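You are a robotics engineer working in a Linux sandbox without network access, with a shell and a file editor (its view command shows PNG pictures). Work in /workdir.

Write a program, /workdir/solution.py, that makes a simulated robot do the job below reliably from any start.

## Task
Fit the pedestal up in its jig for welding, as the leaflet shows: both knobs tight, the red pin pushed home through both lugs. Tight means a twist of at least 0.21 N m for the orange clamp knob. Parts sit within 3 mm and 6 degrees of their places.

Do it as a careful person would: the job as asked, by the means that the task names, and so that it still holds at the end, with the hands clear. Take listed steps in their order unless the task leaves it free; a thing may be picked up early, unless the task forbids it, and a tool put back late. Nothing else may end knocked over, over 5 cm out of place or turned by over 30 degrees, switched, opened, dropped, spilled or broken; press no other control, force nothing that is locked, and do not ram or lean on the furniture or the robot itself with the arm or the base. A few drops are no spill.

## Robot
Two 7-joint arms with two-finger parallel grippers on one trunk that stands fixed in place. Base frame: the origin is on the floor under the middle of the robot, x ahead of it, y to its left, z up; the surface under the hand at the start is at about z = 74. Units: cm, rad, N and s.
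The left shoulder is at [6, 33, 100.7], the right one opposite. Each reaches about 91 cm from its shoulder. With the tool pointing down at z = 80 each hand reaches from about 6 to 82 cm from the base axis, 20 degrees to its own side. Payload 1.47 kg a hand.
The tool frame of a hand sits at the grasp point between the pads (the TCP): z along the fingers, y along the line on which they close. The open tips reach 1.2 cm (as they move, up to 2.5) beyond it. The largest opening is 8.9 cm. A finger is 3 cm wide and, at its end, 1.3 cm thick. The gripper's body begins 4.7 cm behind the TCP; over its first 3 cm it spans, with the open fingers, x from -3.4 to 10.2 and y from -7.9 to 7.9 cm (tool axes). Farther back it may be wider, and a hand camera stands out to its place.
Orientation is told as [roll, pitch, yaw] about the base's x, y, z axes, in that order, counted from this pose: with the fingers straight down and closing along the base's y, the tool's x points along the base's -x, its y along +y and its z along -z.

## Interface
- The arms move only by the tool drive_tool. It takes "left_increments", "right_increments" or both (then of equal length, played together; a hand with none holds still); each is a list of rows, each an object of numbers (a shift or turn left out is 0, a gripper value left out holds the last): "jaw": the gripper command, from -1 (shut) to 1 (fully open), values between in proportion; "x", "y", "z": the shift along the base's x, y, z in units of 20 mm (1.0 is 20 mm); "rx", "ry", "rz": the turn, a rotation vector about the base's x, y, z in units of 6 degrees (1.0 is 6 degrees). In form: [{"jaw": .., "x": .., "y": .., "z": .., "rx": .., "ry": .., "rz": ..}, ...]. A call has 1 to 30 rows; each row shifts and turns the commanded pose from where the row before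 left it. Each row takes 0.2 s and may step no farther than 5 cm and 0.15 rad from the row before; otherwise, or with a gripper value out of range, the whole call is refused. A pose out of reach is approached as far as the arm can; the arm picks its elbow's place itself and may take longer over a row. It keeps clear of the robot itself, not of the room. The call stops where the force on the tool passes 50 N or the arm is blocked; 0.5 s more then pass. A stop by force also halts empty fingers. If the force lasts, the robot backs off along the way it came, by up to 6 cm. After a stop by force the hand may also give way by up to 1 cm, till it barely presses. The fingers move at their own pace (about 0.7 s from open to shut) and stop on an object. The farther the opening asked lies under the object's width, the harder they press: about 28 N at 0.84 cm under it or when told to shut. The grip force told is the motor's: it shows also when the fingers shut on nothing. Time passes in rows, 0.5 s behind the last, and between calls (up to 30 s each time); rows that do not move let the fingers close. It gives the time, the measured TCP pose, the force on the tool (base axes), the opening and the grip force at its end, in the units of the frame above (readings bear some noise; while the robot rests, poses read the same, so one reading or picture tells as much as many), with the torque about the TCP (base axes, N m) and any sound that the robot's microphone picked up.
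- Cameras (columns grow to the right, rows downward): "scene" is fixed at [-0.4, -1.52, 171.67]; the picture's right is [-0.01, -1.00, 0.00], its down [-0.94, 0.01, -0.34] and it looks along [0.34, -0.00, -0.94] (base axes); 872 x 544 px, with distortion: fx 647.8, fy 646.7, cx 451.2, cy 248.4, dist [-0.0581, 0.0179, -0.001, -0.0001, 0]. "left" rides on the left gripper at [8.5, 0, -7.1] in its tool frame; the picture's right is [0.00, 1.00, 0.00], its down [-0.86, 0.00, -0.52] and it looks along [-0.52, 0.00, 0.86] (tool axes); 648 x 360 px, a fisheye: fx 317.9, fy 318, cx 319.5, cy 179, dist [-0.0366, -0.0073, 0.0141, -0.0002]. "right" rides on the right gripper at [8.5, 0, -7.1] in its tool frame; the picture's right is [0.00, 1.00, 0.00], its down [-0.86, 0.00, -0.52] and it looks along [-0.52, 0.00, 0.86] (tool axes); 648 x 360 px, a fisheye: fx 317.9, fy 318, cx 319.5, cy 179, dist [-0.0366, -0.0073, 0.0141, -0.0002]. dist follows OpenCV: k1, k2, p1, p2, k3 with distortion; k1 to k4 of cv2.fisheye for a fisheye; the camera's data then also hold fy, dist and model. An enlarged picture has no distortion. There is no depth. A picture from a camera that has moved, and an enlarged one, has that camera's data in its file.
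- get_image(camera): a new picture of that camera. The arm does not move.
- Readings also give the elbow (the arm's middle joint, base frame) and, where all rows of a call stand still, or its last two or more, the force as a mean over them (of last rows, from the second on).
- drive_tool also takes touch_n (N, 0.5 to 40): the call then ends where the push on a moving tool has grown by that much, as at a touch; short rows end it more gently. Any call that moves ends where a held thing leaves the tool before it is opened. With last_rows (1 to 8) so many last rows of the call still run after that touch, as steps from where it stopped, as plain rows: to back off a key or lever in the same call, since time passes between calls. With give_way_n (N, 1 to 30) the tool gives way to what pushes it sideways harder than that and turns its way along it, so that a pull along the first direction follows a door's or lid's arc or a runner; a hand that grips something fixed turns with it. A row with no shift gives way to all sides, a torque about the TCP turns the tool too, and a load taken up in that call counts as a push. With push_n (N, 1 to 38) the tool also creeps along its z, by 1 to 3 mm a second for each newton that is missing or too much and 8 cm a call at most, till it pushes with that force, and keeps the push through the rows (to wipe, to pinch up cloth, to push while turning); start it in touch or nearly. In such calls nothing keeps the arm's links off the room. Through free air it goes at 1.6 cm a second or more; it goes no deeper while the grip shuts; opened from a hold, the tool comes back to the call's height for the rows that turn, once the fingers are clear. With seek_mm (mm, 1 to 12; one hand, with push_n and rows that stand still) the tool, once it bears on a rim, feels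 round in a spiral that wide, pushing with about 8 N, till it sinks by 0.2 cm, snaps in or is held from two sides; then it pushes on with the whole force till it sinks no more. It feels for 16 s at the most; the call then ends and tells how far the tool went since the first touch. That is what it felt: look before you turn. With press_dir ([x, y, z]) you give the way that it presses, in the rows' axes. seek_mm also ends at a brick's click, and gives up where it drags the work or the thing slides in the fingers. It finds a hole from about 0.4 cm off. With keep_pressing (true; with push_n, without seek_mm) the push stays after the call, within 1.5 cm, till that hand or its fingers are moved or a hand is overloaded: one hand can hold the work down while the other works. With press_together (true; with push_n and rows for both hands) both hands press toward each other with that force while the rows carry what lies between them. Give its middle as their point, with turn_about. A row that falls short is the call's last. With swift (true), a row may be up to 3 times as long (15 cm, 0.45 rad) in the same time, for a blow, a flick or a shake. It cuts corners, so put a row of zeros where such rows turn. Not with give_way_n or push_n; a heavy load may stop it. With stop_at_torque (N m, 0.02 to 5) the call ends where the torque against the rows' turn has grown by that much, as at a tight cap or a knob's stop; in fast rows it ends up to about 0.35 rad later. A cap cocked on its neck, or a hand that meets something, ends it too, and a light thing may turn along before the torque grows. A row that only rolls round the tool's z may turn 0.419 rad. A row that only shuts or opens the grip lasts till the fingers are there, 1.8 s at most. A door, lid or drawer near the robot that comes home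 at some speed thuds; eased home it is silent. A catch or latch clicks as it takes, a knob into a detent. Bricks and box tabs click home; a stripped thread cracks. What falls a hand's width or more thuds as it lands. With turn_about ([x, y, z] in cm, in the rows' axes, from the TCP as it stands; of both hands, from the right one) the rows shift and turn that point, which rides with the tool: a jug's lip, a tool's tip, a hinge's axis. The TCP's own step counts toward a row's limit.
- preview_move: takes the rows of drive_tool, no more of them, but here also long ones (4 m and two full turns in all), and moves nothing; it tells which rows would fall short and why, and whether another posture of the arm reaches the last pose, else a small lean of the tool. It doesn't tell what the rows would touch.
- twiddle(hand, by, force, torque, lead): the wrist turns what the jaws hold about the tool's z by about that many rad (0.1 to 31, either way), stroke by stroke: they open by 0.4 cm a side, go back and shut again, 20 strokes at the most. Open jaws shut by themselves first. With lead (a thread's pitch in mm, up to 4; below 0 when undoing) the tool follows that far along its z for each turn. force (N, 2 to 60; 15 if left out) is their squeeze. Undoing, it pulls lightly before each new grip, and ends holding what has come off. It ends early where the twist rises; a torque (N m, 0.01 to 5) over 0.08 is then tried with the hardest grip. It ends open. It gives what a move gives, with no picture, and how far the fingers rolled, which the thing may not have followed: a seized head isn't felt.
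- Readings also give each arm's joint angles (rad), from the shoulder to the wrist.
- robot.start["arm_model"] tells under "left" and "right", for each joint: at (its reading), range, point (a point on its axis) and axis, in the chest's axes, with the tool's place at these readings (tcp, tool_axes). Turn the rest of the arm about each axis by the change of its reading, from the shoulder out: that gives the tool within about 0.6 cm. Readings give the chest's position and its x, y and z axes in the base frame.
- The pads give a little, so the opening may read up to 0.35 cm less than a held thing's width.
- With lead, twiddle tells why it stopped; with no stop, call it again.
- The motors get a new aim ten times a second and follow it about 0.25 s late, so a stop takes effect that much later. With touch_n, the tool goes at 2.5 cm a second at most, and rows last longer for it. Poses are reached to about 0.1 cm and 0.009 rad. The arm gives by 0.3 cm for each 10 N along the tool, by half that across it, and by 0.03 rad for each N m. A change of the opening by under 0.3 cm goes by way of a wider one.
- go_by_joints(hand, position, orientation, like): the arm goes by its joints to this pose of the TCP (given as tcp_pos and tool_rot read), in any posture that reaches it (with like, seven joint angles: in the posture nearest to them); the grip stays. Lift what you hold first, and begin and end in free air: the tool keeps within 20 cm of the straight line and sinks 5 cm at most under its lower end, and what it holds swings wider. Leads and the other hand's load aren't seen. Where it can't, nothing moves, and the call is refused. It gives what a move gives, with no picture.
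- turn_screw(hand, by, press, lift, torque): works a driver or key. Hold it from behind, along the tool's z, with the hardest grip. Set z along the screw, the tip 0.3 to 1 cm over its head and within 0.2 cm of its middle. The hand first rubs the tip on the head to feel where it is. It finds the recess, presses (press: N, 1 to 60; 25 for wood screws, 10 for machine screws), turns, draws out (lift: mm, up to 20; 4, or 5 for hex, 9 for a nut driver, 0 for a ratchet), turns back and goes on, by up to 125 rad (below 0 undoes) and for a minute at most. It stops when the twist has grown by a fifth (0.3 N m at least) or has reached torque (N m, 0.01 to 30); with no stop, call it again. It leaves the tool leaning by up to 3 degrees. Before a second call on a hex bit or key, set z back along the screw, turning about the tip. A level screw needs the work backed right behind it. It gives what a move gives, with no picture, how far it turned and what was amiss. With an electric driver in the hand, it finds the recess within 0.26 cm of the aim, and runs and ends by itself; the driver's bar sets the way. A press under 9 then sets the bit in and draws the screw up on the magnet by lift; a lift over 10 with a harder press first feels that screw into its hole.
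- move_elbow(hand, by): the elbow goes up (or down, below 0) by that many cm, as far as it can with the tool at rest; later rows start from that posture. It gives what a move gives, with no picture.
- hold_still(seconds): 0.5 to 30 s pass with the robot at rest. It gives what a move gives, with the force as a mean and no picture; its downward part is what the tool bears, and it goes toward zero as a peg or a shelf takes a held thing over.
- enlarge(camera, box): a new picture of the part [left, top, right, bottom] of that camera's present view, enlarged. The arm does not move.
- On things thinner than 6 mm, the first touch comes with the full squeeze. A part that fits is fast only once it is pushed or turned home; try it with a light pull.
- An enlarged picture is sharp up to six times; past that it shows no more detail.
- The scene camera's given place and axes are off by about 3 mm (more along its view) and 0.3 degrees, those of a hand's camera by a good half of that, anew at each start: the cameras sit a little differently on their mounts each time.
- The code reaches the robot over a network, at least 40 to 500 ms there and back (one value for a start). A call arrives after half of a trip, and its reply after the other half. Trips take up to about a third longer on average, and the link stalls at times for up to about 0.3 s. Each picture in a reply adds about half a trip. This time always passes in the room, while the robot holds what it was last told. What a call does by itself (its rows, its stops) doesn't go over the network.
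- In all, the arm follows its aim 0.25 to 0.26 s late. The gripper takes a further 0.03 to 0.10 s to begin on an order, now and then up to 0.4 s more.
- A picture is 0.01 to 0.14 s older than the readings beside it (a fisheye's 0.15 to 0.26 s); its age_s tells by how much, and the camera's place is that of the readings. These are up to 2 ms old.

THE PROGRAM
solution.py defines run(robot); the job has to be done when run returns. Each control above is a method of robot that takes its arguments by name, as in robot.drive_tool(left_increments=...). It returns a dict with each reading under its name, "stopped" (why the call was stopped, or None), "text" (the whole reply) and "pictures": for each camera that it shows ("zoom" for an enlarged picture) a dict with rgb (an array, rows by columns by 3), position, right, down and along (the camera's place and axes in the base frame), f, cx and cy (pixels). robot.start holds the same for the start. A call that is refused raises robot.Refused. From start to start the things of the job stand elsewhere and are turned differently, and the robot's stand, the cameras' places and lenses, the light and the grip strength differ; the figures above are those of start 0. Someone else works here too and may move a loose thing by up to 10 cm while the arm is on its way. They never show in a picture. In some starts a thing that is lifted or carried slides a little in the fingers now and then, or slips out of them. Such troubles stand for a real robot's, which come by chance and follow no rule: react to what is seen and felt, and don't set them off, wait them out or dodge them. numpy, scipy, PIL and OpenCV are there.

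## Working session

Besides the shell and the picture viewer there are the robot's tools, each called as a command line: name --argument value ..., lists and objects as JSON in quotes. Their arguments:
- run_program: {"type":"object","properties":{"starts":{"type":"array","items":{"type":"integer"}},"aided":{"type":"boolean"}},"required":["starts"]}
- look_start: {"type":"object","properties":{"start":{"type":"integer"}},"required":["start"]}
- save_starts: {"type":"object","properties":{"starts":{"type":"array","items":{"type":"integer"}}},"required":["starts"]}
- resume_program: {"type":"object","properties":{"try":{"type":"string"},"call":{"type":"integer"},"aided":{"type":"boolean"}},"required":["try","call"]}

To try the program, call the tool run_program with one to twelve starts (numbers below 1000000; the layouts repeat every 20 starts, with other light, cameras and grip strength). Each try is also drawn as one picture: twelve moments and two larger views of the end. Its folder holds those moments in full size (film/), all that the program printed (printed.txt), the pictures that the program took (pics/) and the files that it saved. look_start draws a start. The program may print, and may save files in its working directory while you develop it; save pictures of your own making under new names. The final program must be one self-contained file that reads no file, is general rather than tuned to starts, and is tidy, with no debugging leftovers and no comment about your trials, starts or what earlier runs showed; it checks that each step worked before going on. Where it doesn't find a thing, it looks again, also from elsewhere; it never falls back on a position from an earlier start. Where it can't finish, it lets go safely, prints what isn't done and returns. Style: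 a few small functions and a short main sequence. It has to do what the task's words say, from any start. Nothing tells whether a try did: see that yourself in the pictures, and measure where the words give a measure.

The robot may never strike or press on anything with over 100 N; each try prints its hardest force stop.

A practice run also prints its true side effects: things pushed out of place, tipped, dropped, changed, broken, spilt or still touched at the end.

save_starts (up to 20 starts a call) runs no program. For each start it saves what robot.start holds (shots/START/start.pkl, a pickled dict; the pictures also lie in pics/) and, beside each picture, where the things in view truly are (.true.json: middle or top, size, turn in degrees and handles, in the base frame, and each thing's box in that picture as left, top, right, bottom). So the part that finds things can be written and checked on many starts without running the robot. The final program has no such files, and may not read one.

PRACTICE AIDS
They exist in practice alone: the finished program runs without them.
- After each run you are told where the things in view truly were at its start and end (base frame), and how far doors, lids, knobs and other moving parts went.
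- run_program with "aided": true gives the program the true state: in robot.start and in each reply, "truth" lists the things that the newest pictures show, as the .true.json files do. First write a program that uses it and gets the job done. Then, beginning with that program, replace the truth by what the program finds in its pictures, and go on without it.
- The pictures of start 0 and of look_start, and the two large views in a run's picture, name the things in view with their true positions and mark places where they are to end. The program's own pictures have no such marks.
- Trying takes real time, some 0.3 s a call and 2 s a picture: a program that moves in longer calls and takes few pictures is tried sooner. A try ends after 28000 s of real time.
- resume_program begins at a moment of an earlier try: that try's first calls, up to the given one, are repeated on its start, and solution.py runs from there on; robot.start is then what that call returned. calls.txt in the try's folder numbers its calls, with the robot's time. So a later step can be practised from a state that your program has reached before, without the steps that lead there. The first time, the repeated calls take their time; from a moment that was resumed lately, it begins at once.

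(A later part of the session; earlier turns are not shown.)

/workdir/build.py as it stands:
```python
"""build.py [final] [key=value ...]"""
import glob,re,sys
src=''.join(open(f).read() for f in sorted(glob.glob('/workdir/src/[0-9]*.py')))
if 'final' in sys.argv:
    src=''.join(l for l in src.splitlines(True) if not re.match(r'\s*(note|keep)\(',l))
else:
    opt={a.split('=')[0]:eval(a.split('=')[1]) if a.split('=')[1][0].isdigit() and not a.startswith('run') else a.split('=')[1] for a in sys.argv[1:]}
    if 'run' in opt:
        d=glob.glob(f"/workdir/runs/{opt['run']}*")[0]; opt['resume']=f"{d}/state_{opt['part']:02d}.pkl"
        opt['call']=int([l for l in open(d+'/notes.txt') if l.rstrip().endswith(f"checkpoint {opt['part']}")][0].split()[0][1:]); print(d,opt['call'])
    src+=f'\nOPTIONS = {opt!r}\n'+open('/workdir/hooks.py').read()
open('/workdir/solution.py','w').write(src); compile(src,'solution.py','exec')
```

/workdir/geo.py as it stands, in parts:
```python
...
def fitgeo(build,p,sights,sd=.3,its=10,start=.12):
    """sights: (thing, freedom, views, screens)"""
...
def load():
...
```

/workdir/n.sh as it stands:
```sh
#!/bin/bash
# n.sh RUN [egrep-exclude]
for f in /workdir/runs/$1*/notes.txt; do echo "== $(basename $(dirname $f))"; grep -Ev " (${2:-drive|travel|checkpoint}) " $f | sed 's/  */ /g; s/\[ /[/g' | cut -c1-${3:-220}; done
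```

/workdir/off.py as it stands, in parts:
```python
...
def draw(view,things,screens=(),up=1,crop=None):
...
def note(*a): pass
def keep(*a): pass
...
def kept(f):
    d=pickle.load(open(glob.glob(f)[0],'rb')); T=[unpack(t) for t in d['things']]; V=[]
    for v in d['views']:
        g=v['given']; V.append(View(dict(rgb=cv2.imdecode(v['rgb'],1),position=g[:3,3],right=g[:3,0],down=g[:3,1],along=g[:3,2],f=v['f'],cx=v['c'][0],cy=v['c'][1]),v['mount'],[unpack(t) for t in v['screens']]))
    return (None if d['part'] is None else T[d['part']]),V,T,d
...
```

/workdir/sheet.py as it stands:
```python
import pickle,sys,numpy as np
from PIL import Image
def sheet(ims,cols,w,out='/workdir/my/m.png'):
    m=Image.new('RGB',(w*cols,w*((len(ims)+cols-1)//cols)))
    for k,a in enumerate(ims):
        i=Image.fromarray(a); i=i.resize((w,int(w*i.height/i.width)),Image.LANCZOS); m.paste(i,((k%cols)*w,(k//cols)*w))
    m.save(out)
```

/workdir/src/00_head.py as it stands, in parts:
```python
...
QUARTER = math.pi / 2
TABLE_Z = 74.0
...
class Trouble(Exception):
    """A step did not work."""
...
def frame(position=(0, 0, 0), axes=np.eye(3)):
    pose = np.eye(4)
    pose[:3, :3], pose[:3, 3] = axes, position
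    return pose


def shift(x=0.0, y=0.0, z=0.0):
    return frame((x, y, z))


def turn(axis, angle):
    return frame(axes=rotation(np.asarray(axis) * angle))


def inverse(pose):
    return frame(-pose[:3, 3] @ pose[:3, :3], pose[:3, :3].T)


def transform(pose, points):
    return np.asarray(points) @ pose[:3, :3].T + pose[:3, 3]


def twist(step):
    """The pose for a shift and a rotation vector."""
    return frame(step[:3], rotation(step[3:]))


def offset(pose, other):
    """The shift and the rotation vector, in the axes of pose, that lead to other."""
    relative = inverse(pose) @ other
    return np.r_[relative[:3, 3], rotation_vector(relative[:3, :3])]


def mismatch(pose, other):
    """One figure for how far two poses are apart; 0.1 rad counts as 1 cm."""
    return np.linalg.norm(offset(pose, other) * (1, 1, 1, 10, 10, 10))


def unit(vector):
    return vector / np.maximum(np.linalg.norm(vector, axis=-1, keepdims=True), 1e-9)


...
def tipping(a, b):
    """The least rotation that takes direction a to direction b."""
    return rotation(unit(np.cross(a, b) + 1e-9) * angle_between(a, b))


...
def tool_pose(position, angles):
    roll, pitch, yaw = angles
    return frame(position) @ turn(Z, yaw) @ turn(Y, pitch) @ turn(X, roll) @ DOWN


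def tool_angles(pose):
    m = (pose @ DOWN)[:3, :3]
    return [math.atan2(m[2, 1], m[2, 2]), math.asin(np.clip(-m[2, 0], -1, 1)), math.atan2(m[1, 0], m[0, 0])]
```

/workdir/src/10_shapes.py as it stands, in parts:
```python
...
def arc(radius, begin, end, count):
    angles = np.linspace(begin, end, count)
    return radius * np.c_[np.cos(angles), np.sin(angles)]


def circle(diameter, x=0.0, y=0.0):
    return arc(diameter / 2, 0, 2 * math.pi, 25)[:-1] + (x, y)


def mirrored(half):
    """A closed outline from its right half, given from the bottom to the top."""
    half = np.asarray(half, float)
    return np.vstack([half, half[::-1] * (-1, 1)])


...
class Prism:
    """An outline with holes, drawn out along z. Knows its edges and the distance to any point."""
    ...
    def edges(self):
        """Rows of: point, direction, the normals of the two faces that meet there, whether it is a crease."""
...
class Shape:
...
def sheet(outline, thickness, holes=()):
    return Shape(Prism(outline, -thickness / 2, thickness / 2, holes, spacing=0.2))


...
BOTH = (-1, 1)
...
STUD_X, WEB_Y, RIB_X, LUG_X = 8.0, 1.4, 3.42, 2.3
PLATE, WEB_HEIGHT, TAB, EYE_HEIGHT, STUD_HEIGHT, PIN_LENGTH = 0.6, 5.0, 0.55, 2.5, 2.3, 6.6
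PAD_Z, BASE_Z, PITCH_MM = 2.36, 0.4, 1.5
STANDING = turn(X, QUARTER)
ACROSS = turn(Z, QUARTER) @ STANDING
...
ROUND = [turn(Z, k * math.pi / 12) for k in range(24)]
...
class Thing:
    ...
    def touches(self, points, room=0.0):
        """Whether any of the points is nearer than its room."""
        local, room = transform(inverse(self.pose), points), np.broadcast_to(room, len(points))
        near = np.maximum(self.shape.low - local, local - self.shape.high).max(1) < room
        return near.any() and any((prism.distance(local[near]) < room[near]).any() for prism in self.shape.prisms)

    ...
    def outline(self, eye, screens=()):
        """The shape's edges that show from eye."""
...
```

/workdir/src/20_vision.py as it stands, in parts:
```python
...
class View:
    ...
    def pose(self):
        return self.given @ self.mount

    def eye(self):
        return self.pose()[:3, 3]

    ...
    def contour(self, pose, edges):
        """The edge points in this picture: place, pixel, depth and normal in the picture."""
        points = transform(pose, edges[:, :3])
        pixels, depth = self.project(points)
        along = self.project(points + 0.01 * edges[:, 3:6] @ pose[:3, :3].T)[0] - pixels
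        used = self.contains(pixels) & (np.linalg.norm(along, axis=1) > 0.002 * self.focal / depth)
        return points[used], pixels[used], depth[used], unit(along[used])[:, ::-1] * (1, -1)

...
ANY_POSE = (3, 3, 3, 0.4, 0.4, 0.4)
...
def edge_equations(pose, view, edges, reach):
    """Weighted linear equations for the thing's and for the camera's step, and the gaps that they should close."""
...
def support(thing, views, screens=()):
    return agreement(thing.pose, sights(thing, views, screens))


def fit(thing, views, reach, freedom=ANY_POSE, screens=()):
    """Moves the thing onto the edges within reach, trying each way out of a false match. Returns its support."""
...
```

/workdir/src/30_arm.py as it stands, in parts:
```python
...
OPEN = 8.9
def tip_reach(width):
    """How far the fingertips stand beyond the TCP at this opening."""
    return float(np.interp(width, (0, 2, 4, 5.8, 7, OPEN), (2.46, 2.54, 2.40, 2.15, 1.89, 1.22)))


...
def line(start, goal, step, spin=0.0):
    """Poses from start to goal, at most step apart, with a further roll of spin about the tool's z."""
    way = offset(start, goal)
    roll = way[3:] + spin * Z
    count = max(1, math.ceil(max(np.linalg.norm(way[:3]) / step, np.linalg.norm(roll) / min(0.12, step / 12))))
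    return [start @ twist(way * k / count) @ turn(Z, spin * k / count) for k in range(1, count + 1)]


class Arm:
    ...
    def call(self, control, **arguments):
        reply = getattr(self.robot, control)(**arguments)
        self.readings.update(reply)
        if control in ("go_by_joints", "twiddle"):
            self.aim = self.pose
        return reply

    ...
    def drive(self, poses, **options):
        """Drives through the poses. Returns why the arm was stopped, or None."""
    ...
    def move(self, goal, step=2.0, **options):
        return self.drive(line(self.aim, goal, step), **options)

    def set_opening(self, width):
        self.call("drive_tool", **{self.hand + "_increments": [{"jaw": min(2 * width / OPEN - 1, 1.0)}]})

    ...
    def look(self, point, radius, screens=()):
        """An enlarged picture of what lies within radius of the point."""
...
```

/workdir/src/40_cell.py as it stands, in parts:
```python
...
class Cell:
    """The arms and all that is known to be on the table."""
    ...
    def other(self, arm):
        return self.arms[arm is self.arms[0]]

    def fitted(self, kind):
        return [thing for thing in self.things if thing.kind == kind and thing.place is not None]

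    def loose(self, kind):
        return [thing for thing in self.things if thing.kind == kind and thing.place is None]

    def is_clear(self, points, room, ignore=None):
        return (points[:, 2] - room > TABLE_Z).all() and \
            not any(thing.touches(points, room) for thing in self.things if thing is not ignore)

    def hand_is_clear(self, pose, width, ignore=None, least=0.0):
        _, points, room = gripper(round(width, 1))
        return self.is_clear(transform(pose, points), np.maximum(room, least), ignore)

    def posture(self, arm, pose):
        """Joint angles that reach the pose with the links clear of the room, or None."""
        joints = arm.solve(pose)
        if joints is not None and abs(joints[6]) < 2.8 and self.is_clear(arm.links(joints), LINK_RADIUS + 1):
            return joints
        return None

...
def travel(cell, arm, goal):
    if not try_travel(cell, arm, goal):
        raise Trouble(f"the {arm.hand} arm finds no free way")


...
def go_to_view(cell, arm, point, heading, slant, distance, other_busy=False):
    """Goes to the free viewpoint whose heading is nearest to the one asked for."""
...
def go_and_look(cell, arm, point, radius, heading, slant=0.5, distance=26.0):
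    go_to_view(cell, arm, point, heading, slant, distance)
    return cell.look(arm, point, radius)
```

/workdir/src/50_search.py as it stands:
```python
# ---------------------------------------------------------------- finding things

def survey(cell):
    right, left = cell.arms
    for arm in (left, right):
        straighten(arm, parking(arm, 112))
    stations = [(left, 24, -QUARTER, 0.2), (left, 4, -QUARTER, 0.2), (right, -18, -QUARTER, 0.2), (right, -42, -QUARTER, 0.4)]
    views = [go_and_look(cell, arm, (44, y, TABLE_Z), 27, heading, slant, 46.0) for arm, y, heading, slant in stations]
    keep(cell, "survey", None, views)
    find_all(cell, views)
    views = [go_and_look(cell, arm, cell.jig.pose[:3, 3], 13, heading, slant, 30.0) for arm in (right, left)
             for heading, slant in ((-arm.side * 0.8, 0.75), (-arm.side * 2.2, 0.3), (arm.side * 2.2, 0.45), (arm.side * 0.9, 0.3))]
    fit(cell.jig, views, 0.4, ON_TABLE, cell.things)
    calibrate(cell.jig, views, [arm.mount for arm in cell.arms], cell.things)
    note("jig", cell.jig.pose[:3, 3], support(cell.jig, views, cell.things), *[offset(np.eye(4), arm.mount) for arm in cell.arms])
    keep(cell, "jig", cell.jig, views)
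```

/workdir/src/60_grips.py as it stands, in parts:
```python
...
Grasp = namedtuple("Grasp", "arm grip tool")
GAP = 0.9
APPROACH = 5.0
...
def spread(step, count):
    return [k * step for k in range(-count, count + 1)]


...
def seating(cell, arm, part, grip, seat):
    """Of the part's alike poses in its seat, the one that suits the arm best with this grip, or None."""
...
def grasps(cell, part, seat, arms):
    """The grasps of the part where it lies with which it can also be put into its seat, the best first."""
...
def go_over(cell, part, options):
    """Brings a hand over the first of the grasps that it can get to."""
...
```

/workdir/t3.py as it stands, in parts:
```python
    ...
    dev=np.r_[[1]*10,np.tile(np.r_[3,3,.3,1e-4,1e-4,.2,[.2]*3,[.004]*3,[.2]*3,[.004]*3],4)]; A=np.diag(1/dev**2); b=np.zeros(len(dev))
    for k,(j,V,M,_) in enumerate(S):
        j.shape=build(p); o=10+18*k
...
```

```bash
cd /workdir && cat > src/65_pick.py <<'E'
# ---------------------------------------------------------------- picking a part up

SEEN = 0.45


def heading_of(pose):
    return tool_angles(pose)[2]


def view_radius(part):
    return part.shape.radius + 1.5


def fit_at_rest(cell, part, views, reach):
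    """Fits a loose part. One that lies about level is set level on what is under it. Returns its support."""
    seen = fit(part, views, reach, screens=cell.things)
    upward = part.pose[2, :3]
    vertical = np.abs(upward) == np.abs(upward).max()
    middle = frame(part.middle())
    level = middle @ frame(axes=tipping(part.pose[:3, :3] @ (upward * vertical), Z)) @ inverse(middle) @ part.pose
    points = transform(level, part.shape.edges[:, :3])
    rises = [rise for rise in np.arange(-0.6, 0.5, 0.02) if cell.is_clear(points + rise * Z, -0.12, part)]
    if np.abs(points - part.points())[:, 2].max() > 0.17 or not rises or rises[0] == -0.6:
        part.pose = shift(z=max(TABLE_Z - part.points()[:, 2].min(), 0)) @ part.pose
        return seen
    part.pose = shift(z=rises[0] + 0.11) @ level
    return fit(part, views, 0.15, np.r_[np.where(vertical, 0.01, 1), np.where(vertical, 0.2, 0.002)], cell.things)


def locate(cell, arm, part, heading):
    """Measures a loose part from two sides, and searches for it if it has gone. Returns the pictures."""
    arm.set_opening(OPEN)
    for _ in range(3):
        views = [go_and_look(cell, arm, part.middle(), view_radius(part), heading + change, 0.6) for change in (-1.1, 1.1)]
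        seen = fit_at_rest(cell, part, views, 0.4)
        note("located", part.kind, part.middle(), seen)
        keep(cell, "loc", part, views)
        if seen > SEEN:
            return views
        search(cell, arm, part)
    raise Trouble(f"the {part.kind} cannot be made out")


def way_to_room(cell, part):
    """The shortest free slide after which the fingers have room on all sides of the part."""
    points, others = part.points()[::4], [thing for thing in cell.things if thing is not part]
    for room, distance, heading in itertools.product((2.3, 1.2), (1.5, 2.5, 4, 6), ROUND[::2]):
        way = distance * heading[:3, 0]
        if not any(thing.touches(points + way, room) or thing.touches(points + way / 2, -0.2) for thing in others):
            return way
    raise Trouble(f"there is no room to grasp the {part.kind}")


def drag_free(cell, arm, part):
    """Presses the shut fingertips on a part that is hemmed in and drags it out."""
    way = way_to_room(cell, part)
    above = np.r_[part.middle()[:2], part.points()[:, 2].max() + tip_reach(0)]
    tools = [tool_pose(above, (0, 0, heading)) for heading in spread(QUARTER / 2, 4)]
    tools = [tool for tool in tools if cell.posture(arm, tool) is not None
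             and all(cell.hand_is_clear(frame(share * way) @ tool, 0, part) for share in (0, 0.5, 1))]
    go_over(cell, part, (Grasp(arm, None, tool) for tool in sorted(tools, key=lambda tool: mismatch(tool, arm.pose))))
    arm.set_opening(0)
    arm.move(arm.aim @ shift(z=APPROACH + 1.5), 0.5, touch_n=3)
    arm.drive([arm.aim] * 4 + line(arm.aim, frame(way + 0.3 * unit(way)) @ arm.aim, 0.3), push_n=10)
    note("dragged", way, arm.pose[:3, 3], arm.readings[arm.hand + "_force"])
    arm.move(arm.aim @ shift(z=-APPROACH), 1.0)
    part.pose = frame(way) @ part.pose


def take(part, grasp):
    """Comes in from over the grasp and shuts the fingers on the part."""
    arm, grip, tool = grasp
    note("grasp", arm.hand, grip.cost, tool_angles(tool))
    arm.set_opening(grip.width + GAP)
    stopped = arm.move(tool, 0.5, touch_n=6)
    error = offset(tool, arm.pose) * (1, 0, 1, 0, 1, 0)
    note("down", offset(tool, arm.pose), stopped)
    if error[2] < -0.25:
        raise Trouble(f"the fingers met something beside the {part.kind}")
    arm.set_opening(max(grip.width - 1.0, 0))
    note("shut", arm.width, offset(tool, arm.pose))
    if abs(arm.width - grip.width) > 0.35:
        raise Trouble(f"the fingers missed the {part.kind}")
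    arm.load, arm.grip = part, grip._replace(pose=grip.pose @ twist(error))


def pick_up(cell, part, seat):
    """Lifts the part with a grip that suits its seat. Returns the arm that holds it."""
    grasp = next(grasps(cell, part, seat, cell.arms), None)
    arm = grasp.arm if grasp else cell.arms[int(part.middle()[1] > 0)]
    views = locate(cell, arm, part, heading_of(grasp.tool if grasp else arm.pose))
    if not next(grasps(cell, part, seat, cell.arms), None):
        drag_free(cell, arm, part)
        views = locate(cell, arm, part, heading_of(arm.pose))
    arm = go_over(cell, part, grasps(cell, part, seat, cell.arms)).arm
    views.append(cell.look(arm, part.middle(), view_radius(part)))
    fit_at_rest(cell, part, views, 0.15)
    note("over", part.kind, part.middle(), support(part, views[-1:], cell.things))
    keep(cell, "pick", part, views)
    if support(part, views[-1:], cell.things) < SEEN - 0.1:
        raise Trouble(f"the {part.kind} is not where it was")
    take(part, go_over(cell, part, grasps(cell, part, seat, [arm])))
    arm.move(shift(z=2.5) @ arm.aim, 0.7)
    return arm


E
cat > src/70_job.py <<'E'
# ---------------------------------------------------------------- the job

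DECK = 2 * PLATE + WEB_HEIGHT
PLACES = [("foot plate", shift(z=PLATE / 2)),
          *[("knob", shift(s * STUD_X, 0, PLATE)) for s in BOTH],
          *[("web", shift(0, s * WEB_Y, PLATE) @ STANDING) for s in BOTH],
          *[("rib", shift(s * RIB_X, 0, PLATE) @ ACROSS) for s in BOTH],
          ("top plate", shift(z=DECK - PLATE / 2)),
          *[("lug", shift(s * LUG_X, 0, DECK) @ ACROSS) for s in BOTH],
          ("pin", shift(-LUG_X - 0.3, 0, DECK + EYE_HEIGHT) @ turn(Y, -QUARTER))]
RESTS_ON = {"web": "foot plate", "rib": "web", "top plate": "web", "lug": "top plate", "pin": "lug"}
ENGAGEMENT = {"foot plate": STUD_HEIGHT, "knob": STUD_HEIGHT - PLATE, "web": TAB, "rib": WEB_HEIGHT,
              "top plate": TAB, "lug": TAB, "pin": PIN_LENGTH}
THREAD_LENGTH, TIGHT_TORQUE = 0.9, 0.3
ASIDE = [(0, 0), (0, 0), (0.12, 0), (-0.12, 0), (0, 0.12), (0, -0.12), (0.2, 0.2), (-0.2, -0.2)]


def seat_for(cell, kind, place):
    """Where the part belongs, going by the measured poses of the parts that take it."""
    design = cell.jig.pose @ place
    errors = [offset(design, thing.pose @ inverse(thing.place) @ place) for thing in cell.fitted(RESTS_ON.get(kind))]
    return design @ twist(np.mean(errors, 0)) if errors else design


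def way_out(cell, kind):
    """Axes whose z is the direction in which a part leaves its seat."""
    return (cell.jig.pose @ turn(Y, -QUARTER * (kind == "pin")))[:3, :3]


def watch(cell, arm, point, radius):
    """Pictures of a place on the jig from the hand that works and from the other one."""
    observer = cell.other(arm)
    go_to_view(cell, observer, transform(cell.jig.pose, (0, 0, 5)), -0.8 * observer.side, 0.95, 36.0, True)
    return [cell.look(each, point, radius) for each in (observer, arm)]


def measure_load(cell, arm):
    """Finds how the part sits in the fingers, where it may have slid."""
    part = arm.load
    views = watch(cell, arm, part.middle(), view_radius(part))
    axes, before = np.abs(arm.grip.pose[:3, :3]), part.pose
    for reach in (0.25, 0.6, 1.2):
        part.pose = before
        seen = fit(part, views, reach, np.r_[axes @ (2 * reach, 0.05, 2 * reach), axes @ (0.05, reach, 0.02)], cell.things)
        note("in hand", part.kind, offset(before, part.pose), seen)
        if seen > SEEN:
            arm.grip = arm.grip._replace(pose=inverse(part.pose) @ arm.pose)
            break
    keep(cell, "held", part, views)


def insert(cell, arm, seat):
    """Feels the held part into its seat. Where it meets a rim it backs off, is measured anew and aimed aside."""
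    kind, axes = arm.load.kind, way_out(cell, arm.load.kind)
    depth, home = ENGAGEMENT[kind], THREAD_LENGTH * (kind == "knob")
    travel(cell, arm, frame(axes @ (0, 0, depth + 1.2)) @ seat @ arm.grip.pose)
    for aside in ASIDE:
        measure_load(cell, arm)
        over, near, end = (frame(axes @ (*aside, out)) @ seat @ arm.grip.pose for out in (depth + 1.2, depth + 0.3, home - 0.1))
        arm.move(over, 0.7)
        arm.move(near, 0.5, touch_n=8)
        stopped = arm.move(end, 0.25, touch_n=4 if kind == "pin" else 8)
        note("inserted", (arm.pose - end)[:3, 3] @ axes, stopped and stopped[:30], arm.readings[arm.hand + "_force"], arm.readings[arm.hand + "_ft_torque"])
        if (arm.pose - end)[:3, 3] @ axes[:, 2] < 0.33:
            return
        arm.move(over, 0.7)
    raise Trouble(f"the {kind} does not go into its place")


def tighten(arm):
    arm.load = None
    for _ in range(5):
        reply = arm.call("twiddle", hand=arm.hand, by=31.0, force=15.0, torque=TIGHT_TORQUE, lead=PITCH_MM)
        note("twiddle", reply["stopped"], reply["fingers rolled"], arm.pose[:3, 3])
        if "twist" in (reply["stopped"] or ""):
            return
    raise Trouble("the knob does not get tight")


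def release(arm):
    arm.load = None
    arm.set_opening(arm.grip.width + GAP)
    arm.move(arm.aim @ shift(z=-APPROACH), 1.0)
    arm.set_opening(OPEN)


def is_seated(cell, part, seat, views):
    part.pose = seat
    seen = fit(part, views, 0.15, (0.2, 0.2, 0.2, 0.03, 0.03, 0.03), cell.things)
    note("placed", part.kind, offset(seat, part.pose), seen)
    keep(cell, "placed", part, views)
    return seen > SEEN and np.abs(offset(seat, part.pose) / (0.25, 0.25, 0.25, 0.09, 0.09, 0.09)).max() < 1


def fit_part(cell, kind, place):
    seat = seat_for(cell, kind, place)
    part = min(cell.loose(kind), key=lambda thing: np.linalg.norm(thing.middle() - seat[:3, 3]))
    arm = pick_up(cell, part, seat)
    insert(cell, arm, seating(cell, arm, part, arm.grip, seat))
    if kind == "knob":
        tighten(arm)
    release(arm)
    if not is_seated(cell, part, seat, watch(cell, arm, transform(seat, part.shape.middle), view_radius(part))):
        raise Trouble(f"the {kind} does not sit in its place")
    part.place = place


def run(robot):
    cell = Cell(robot)
    survey(cell)
    for kind, place in PLACES:
        fit_part(cell, kind, place)
E
cat >> src/50_search.py <<'E'
def search(cell, arm, part):
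    raise Trouble(f"the {part.kind} is lost")


E
python3 build.py run=013 part=7
```

```text
/workdir/runs/013_start2 311
```

resume_program --try "013_start2" --call 311

```text
start 2: the program ran to its end; ended at 1051 s after 198 calls; force stops 0; side effects: pd pin is still touched; picture: runs/016_start2/film.png
truly, at the start (base frame, cm): long foot plate middle [39.6, 5.6, 75.3], turned -15.0 degrees; short top plate middle [27.2, -6.8, 74.3], turned -86.0 degrees; long web middle [52.5, 8.0, 77.5], turned -90.0 degrees; cross rib middle [52.5, -13.5, 76.9], turned -90.0 degrees; eye lug middle [52.5, -24.0, 76.8], turned -90.0 degrees; long web middle [52.5, -4.0, 77.5], turned -90.0 degrees; cross rib middle [52.5, -18.5, 76.9], turned -90.0 degrees; eye lug middle [52.5, -29.0, 76.8], turned -90.0 degrees; red gauge pin middle [40.4, -37.0, 76.4], turned 0.0 degrees; orange clamp knob middle [21.9, -22.6, 75.6], turned 101.0 degrees; orange clamp knob middle [31.4, -42.1, 75.6], turned 156.0 degrees; pedestal leaflet middle [71.3, -8.3, 87.3], turned -93.0 degrees
truly, at the end (base frame, cm): long foot plate middle [37.0, -13.0, 76.7], turned 90.0 degrees; short top plate middle [37.0, -12.9, 82.3], turned -90.0 degrees; long web middle [35.6, -13.0, 79.5], turned -90.0 degrees; cross rib middle [37.0, -9.6, 79.5], turned -90.0 degrees; eye lug middle [37.1, -22.3, 84.2], turned -90.0 degrees; long web middle [38.4, -13.0, 79.5], turned -90.0 degrees; cross rib middle [37.0, -16.3, 79.5], turned -90.0 degrees; eye lug middle [37.0, -10.6, 84.5], turned -90.0 degrees; red gauge pin middle [37.2, -21.0, 84.9], turned -10.0 degrees; orange clamp knob middle [37.0, -21.0, 78.6], turned -129.0 degrees; orange clamp knob middle [37.0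, -5.0, 78.6], turned -137.0 degrees; pedestal leaflet middle [71.3, -8.3, 87.3], turned -93.0 degrees
, in fit_part
    insert(cell, arm, seating(cell, arm, part, arm.grip, seat))
    ~~~~~~^^^^^^^^^^^^^^^^^^^^^^^^^^^^^^^^^^^^^^^^^^^^^^^^^^^^^
  File "solution.py", line 1013, in insert
    raise Trouble(f"the {kind} does not go into its place")
<run_path>.Trouble: the pin does not go into its place
```

```bash
cd /workdir && ./n.sh 016 "preview|drive|travel" 250 | head -50
```

```text
== 016_start2
#311 t783 c1 checkpoint 7
#325 t805 c3 located top plate [27.066 -6.801 74.286] 0.793
#329 t812 c5 over top plate [27.093 -6.796 74.294] 0.694
#331 t815 c5 grasp right 1.300 [0. 0. -1.501]
#333 t819 c5 down [0.082 0.01 0.046 0. -0.001 -0. ] None
#334 t820 c5 shut 5.820 [0.13 0.043 0.006 -0.002 -0. -0.002]
#344 t836 c6 in hand top plate [0.157 0.03 -0.176 -0.015 0.003 0.007] 0.793
#347 t840 c6 inserted [0.053 0.014 0.028] None [0.6 -2.9 -1.3] [-0.01 0.02 -0.02]
#354 t847 c7 placed top plate [0.013 0.012 -0.071 0.009 0. 0. ] 0.804
#354 t847 c7 checkpoint 8
#363 t863 c8 located lug [52.396 -24.018 76.824] 0.627
#367 t869 c9 over lug [52.422 -24.012 76.814] 0.947
#369 t871 c9 grasp right 0.000 [-0. 0. -3.132]
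#371 t876 c9 down [0.118 -0.011 -0.049 -0.003 0.002 0.001] None
#372 t877 c9 shut 0.630 [0.088 -0.002 -0.009 -0.003 0.002 0.001]
#379 t885 c10 in hand lug [0.206 -0.082 0.001 -0.003 -0.002 -0.005] 0.810
#382 t889 c10 inserted [-0. 0.021 0.112] None [0.7 0.2 -0.6] [0.01 -0.03 -0.04]
#389 t896 c11 placed lug [0.009 0.079 0.039 -0. 0.004 -0.005] 0.721
#389 t896 c11 checkpoint 9
#398 t908 c12 located lug [52.408 -29.023 76.824] 0.633
#402 t914 c13 over lug [52.444 -28.992 76.816] 0.935
#404 t917 c13 grasp right 0.000 [0. -0. -3.138]
#406 t921 c13 down [-0.053 -0.092 0.093 0. 0. -0.002] None
#407 t922 c13 shut 0.620 [-0.054 -0.052 0.073 0. 0. -0.002]
#414 t931 c14 in hand lug [0.127 -0.108 -0.004 -0.01 -0.005 -0.009] 0.821
#417 t935 c14 inserted [0.054 -0.004 0.113] None [1.3 0.7 1.7] [-0.03 -0.08 -0.02]
#424 t941 c15 placed lug [-0.009 0.047 0.067 -0.005 -0.001 -0.007] 0.744
#424 t941 c15 checkpoint 10
#433 t954 c16 located pin [40.355 -36.855 76.373] 0.637
#437 t959 c17 over pin [40.36 -36.844 76.36 ] 0.595
#439 t962 c17 grasp right 0.000 [0.097 0.008 -1.567]
#441 t966 c17 down [-0.035 0.08 -0.084 -0.003 0.001 0. ] None
#442 t967 c17 shut 2.380 [-0.085 0.032 -0.109 -0.003 0.001 0. ]
#449 t973 c17 in hand pin [0.065 -0.011 -0.264 0.008 -0.014 -0.009] 0.685
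#452 t978 c17 inserted [-0.068 0.011 5.617] stopped in row 8 (right hand): [-0.2 0.1 -1.6] [-0.05 0. 0.01]
#457 t982 c18 in hand pin [-0.035 -0.006 -0.012 -0. -0.001 -0.002] 0.692
#460 t987 c18 inserted [0.009 -0.007 5.614] stopped in row 7 (right hand): [0.3 0. -1.3] [0.02 0.04 0.03]
#465 t991 c19 in hand pin [-0.006 0.009 -0.009 0. 0.001 -0.01 ] 0.672
#468 t996 c19 inserted [-0.047 -0.001 4.877] stopped in row 11 (right hand) [0.1 -1.5 -1.6] [-0.05 0.02 0.02]
#473 t1001 c19 in hand pin [-0.001 -0.002 -0.007 -0.002 -0.001 -0.002] 0.684
#476 t1005 c19 inserted [0.026 -0.153 5.829] stopped in row 7 (right hand): [-1. 0.6 -1. ] [0.02 0. 0.04]
#481 t1009 c20 in hand pin [-0.002 -0.044 0.037 -0.003 0.006 -0.012] 0.688
#484 t1014 c20 inserted [0.107 -0.044 4.933] stopped in row 10 (right hand) [0.5 -1.9 -1.5] [-0.11 0.02 0.04]
#489 t1018 c20 in hand pin [-0.003 0.02 -0.025 -0. -0.003 -0.005] 0.678
#492 t1024 c20 inserted [0.116 0.008 4.895] stopped in row 11 (right hand) [0.1 0.1 -1.2] [0.01 0. 0.07]
#497 t1028 c21 in hand pin [0.003 0.001 0.017 -0.001 0.001 -0.004] 0.681
#500 t1036 c21 inserted [0.04 -0.01 0.782] stopped in row 27 (right hand) [0.6 -0.2 -2.2] [-0.13 0.02 -0.05]
#505 t1042 c21 in hand pin [-0.405 -0.002 0.115 -0.001 0.056 -0.001] 0.413
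#505 t1042 c21 in hand pin [-0.12 0. 0.401 -0.002 0.135 0.002] 0.488
```

```bash
cd /workdir && ls runs/016*/k*; python3 - <<'E'
from off import *
ims=[]
for f in sorted(glob.glob('runs/016*/k*pin*'))[1:3]+sorted(glob.glob('runs/016*/k*pin*'))[7:8]:
    p,V,T,d=kept(f); print(f)
    ims+=[draw(v,[p]+[t for t in T if t.kind=='lug'],T) for v in V[-2:]]
contact(ims,3,640)
E
```

```text
runs/016_start2/k001_loc_top.pkl
runs/016_start2/k002_pick_top.pkl
runs/016_start2/k003_held_top.pkl
runs/016_start2/k004_placed_top.pkl
runs/016_start2/k005_loc_lug.pkl
runs/016_start2/k006_pick_lug.pkl
runs/016_start2/k007_held_lug.pkl
runs/016_start2/k008_placed_lug.pkl
runs/016_start2/k009_loc_lug.pkl
runs/016_start2/k010_pick_lug.pkl
runs/016_start2/k011_held_lug.pkl
runs/016_start2/k012_placed_lug.pkl
runs/016_start2/k013_loc_pin.pkl
runs/016_start2/k014_pick_pin.pkl
runs/016_start2/k015_held_pin.pkl
runs/016_start2/k016_held_pin.pkl
runs/016_start2/k017_held_pin.pkl
runs/016_start2/k018_held_pin.pkl
runs/016_start2/k019_held_pin.pkl
runs/016_start2/k020_held_pin.pkl
runs/016_start2/k021_held_pin.pkl
runs/016_start2/k022_held_pin.pkl
runs/016_start2/k014_pick_pin.pkl
runs/016_start2/k015_held_pin.pkl
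runs/016_start2/k020_held_pin.pkl
```

View /workdir/my/m.png

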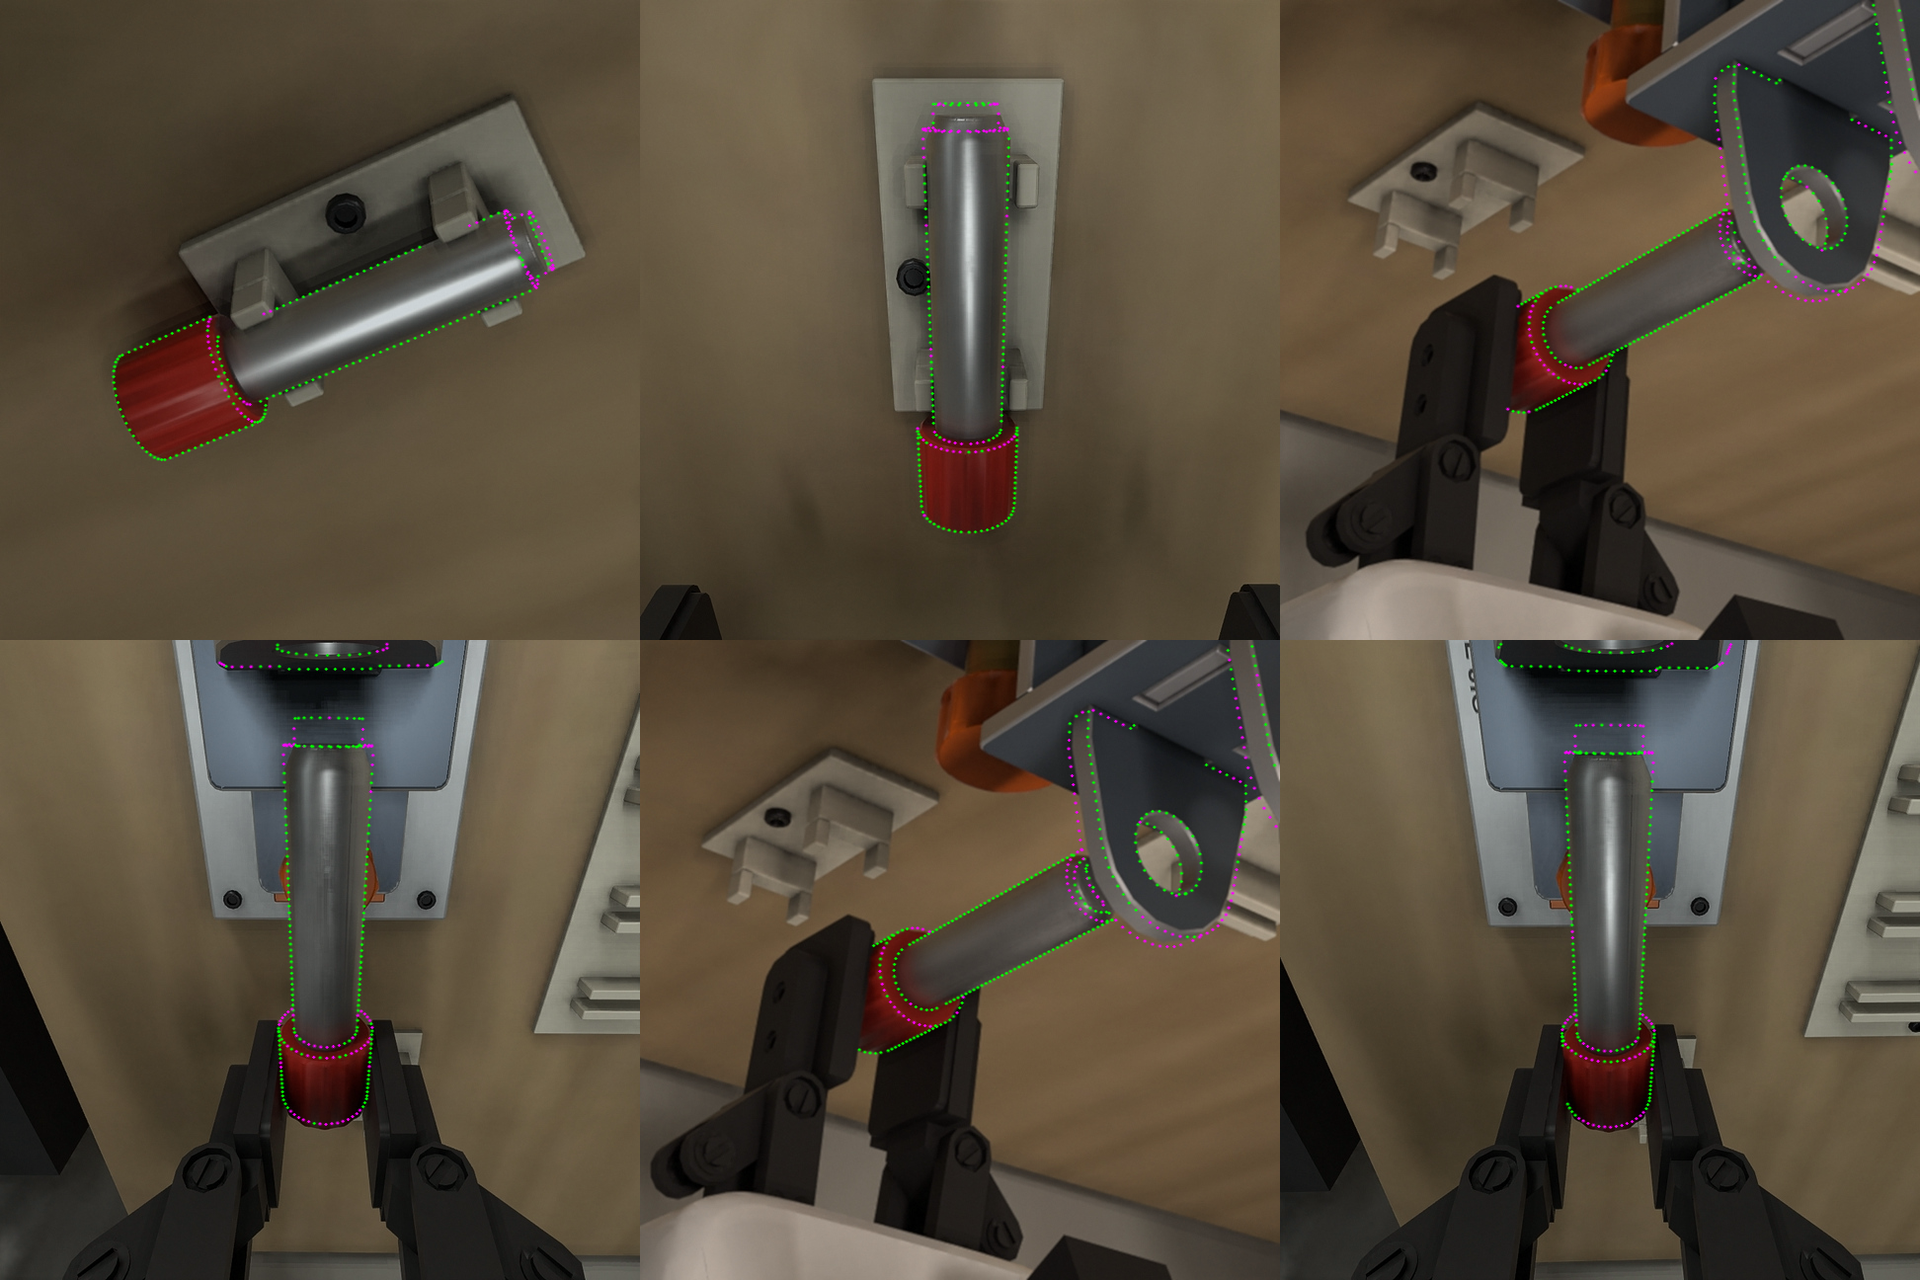

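```bash
cd /workdir && cat geo.py; python3 - <<'E'
from off import *
p,V,T,d=kept('runs/016*/k015*')
for t in T:
    if t.place is not None or t is p or t.kind=='jig': print(t.kind,t.pose[:3,3], transform(t.pose,(0,2.5,0)) if t.kind=='lug' else '')
print(transform(p.pose,[(0,0,0),(0,0,-6)]))
import json
print([ (t['name'],t['centre'],t['size']) for t in json.load(open(glob.glob('shots/2/pics/*scene*.true.json')[0]))['things'] ][:20] if 0 else open(glob.glob('shots/2/pics/*scene*.true.json')[0]).read()[:200])
E
```

```text
from off import *
def fitgeo(build,p,sights,sd=.3,its=10,start=.12):
    """sights: (thing, freedom, views, screens)"""
    p=np.array(p,float); n=len(p)
    for it in range(its):
        sc=max(.03,start*.75**it); sh=build(p); others=[build(p+.01*e) for e in np.eye(n)]
        dev=np.r_[[sd]*n,np.concatenate([f for _,f,_,_ in sights])]; A=np.diag(1/dev**2); b=np.zeros(len(dev))
        D=[]
        for o in others:
            d=o.edges[None,:,:3]-sh.edges[:,None,:3]; c=np.linalg.norm(d,axis=2)+3*(1-np.abs(sh.edges[:,3:6]@o.edges[:,3:6].T)); d=d[np.arange(len(d)),c.argmin(1)]
            d-=(d*sh.edges[:,3:6]).sum(1)[:,None]*sh.edges[:,3:6]; D.append(np.where(np.linalg.norm(d,axis=1)[:,None]<.025,d/.01,0))
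        D=np.array(D)
        for k,(t,_,V,scr) in enumerate(sights):
            t.shape=sh
            for v in V:
                a,c,g=edge_equations(v,t,sc,scr)
                if not len(g): continue
                q=transform(inverse(t.pose),v.contour(t,scr)[0]); i=np.linalg.norm(q[:,None]-sh.edges[None,:,:3],axis=2).argmin(1)
                R=np.zeros((len(g),len(dev))); R[:,n+6*k:n+6*k+6]=a; R[:,:n]=np.einsum('ni,pni->np',a[:,:3],D[:,i]); A+=R.T@R; b+=R.T@g
        x=np.linalg.solve(A,b); p+=x[:n]
        for k,(t,_,_,_) in enumerate(sights): t.pose=t.pose@twist(x[n+6*k:n+6*k+6])
    for t,_,_,_ in sights: t.shape=build(p)
    print(p,'support',[round(support(t,V,scr),2) for t,_,V,scr in sights]); return p
def load():
  S=[]
  for s in (0,7,13,16):
    L=pickle.load(open(f'runs/005_start{s}/log.pkl','rb'))
    pin=np.array([t for l in L for t in l['truth'] or [] if t['name']=='red gauge pin'][0]['centre'])
    M={h:np.eye(4) for h in HANDS}; V={}
    for l in L:
        if l['tag']!='survey': V.setdefault(l['tag'],[]).append(View(l['pic'],M[l['hand']]))
    j=Thing('jig',frame([pin[0]-3.4,pin[1]+24,76.4])@turn(Z,QUARTER)); fit(j,V['jig'],.6,ON_TABLE); calibrate([(j,ON_TABLE,V['jig'])],M.values()); S.append((j,V,L,pin))
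  return S
def ortho(v,pose,x0,x1,y0,y1,z,sc):
    xs,ys=np.meshgrid(np.arange(x0,x1,1/sc),np.arange(y1,y0,-1/sc)); P=transform(pose,np.dstack([xs,ys,np.full_like(xs,z)]))
    im=cv2.remap(v.rgb,v.project(P)[0].astype(np.float32),None,cv2.INTER_CUBIC)
    for x in range(math.ceil(x0),int(x1)+1):
        for y in range(math.ceil(y0),int(y1)+1):
            c=(int((x-x0)*sc),int((y1-y)*sc)); cv2.circle(im,c,2 if x%5==0 and y%5==0 else 1,(255,0,0),-1)
            if x%5==0 and y%5==0: cv2.putText(im,f'{x},{y}',c,0,.4,(0,0,255))
    return im
jig [ 36.93  -12.925  76.288] 
web [ 38.358 -13.008  76.948] 
web [ 35.536 -12.955  76.973] 
rib [36.966 -9.551 76.891] 
rib [ 36.944 -16.354  76.947] 
lug [ 36.968 -15.233  82.561] [ 36.992 -15.236  85.061]
lug [ 36.981 -10.605  82.534] [ 37.001 -10.621  85.034]
pin [ 36.892 -23.108  85.142] 
knob [ 36.963 -20.963  76.853] 
knob [36.943 -4.975 76.905] 
foot plate [ 36.995 -12.955  76.629] 
top plate [ 36.969 -12.971  82.185] 
[[ 36.892 -23.108  85.142]
 [ 36.937 -17.108  85.073]]
{"time_s": 0.0, "things": [{"name": "long foot plate", "centre": [39.6, 5.6, 75.3], "size": [19.2, 5.8, 0.6], "yaw": -15.0, "tilt": 12, "foot_top_z": [74.0, 76.7], "box": [310, 405, 517, 466]}, {"name
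```

```bash
cd /workdir && python3 - <<'E'
s=open('geo.py').read()
s=s.replace("a,c,g=edge_equations(v,t,sc,scr)","e=t.outline(v.eye(),v.screens+list(scr)); a,c,g=edge_equations(t.pose,v,e,sc)").replace("v.contour(t,scr)[0]","v.contour(t.pose,e)[0]").replace("def fitgeo(build,p,sights,","def fitgeo(build,p,S,").replace("in sights]","in S]").replace("enumerate(sights)","enumerate(S)").replace("in sights:","in S:")
open('geo.py','w').write(s)
E
cat > t8.py <<'E'
from geo import *
import json
print({t['name']:t['size'] for t in json.load(open(glob.glob('shots/2/pics/*scene*.true.json')[0]))['things']})
def pin(p): return Shape(Prism(circle(p[0]),-p[1],0,spacing=.15,rims=(True,True)),Prism(circle(p[2]),-p[3],-p[1],spacing=.15),Prism(circle(p[4]),0,p[5],spacing=.15))
S=[]
for f in sorted(glob.glob('runs/016*/k*pin*'))[1:5]:
    p,V,T,d=kept(f); S.append((p,ANY_POSE,V,T))
fitgeo(pin,[1.6,6.0,1.2,6.3,2.36,2.2],S,start=.2); print([s[0].pose[:3,3] for s in S])
def lug(p): return sheet(mirrored(np.vstack([[(0.85,-TAB),(1,-0.4),(1,0),(p[0],0),(p[0],p[1])],arc(p[2],0.25,1.44,6)+(0,p[3])])),p[6],[circle(p[4],y=p[5])])
S=[]
for f in sorted(glob.glob('runs/016*/k*lug*')):
    if '_loc' in f: continue
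    p,V,T,d=kept(f); S.append((p,ANY_POSE,V,T))
S.append(([t for t in T if t.kind=='lug'][0],ANY_POSE,V,T)) if 0 else 0
fitgeo(lug,[2.2,.7,1.8,2.5,1.8,2.5,.6],S); print(np.array([s[0].pose[:3,3] for s in S]))
ims=[draw(v,[t],T,2,1.3) for t,_,V,T in S[:3] for v in V]
contact(ims,4,480)
E
python3 t8.py
```

```text
{'long foot plate': [19.2, 5.8, 0.6], 'short top plate': [10.0, 5.8, 0.6], 'long web': [9.6, 0.5, 6.1], 'cross rib': [0.5, 5.8, 5.0], 'eye lug': [0.6, 4.4, 4.8], 'red gauge pin': [2.4, 2.4, 8.8], 'orange clamp knob': [3.2, 3.2, 3.2], 'pedestal leaflet': [42.0, 19.3, 26.5]}
[1.58  6.182 1.103 6.303 2.354 2.301] support [np.float64(0.67), np.float64(0.73), np.float64(0.74), np.float64(0.73)]
[array([ 40.372, -38.941,  76.344]), array([ 36.886, -23.185,  85.144]), array([ 37.101, -23.456,  84.956]), array([ 36.957, -23.417,  85.037])]
[2.154 0.695 1.677 2.514 1.806 2.539 0.602] support [np.float64(0.89), np.float64(0.9), np.float64(0.92), np.float64(0.88), np.float64(0.91), np.float64(0.92)]
[[ 52.414 -23.975  74.992]
 [ 37.091 -15.166  84.206]
 [ 36.977 -15.232  82.533]
 [ 52.42  -28.972  75.009]
 [ 37.076 -10.682  84.208]
 [ 36.993 -10.632  82.502]]
```

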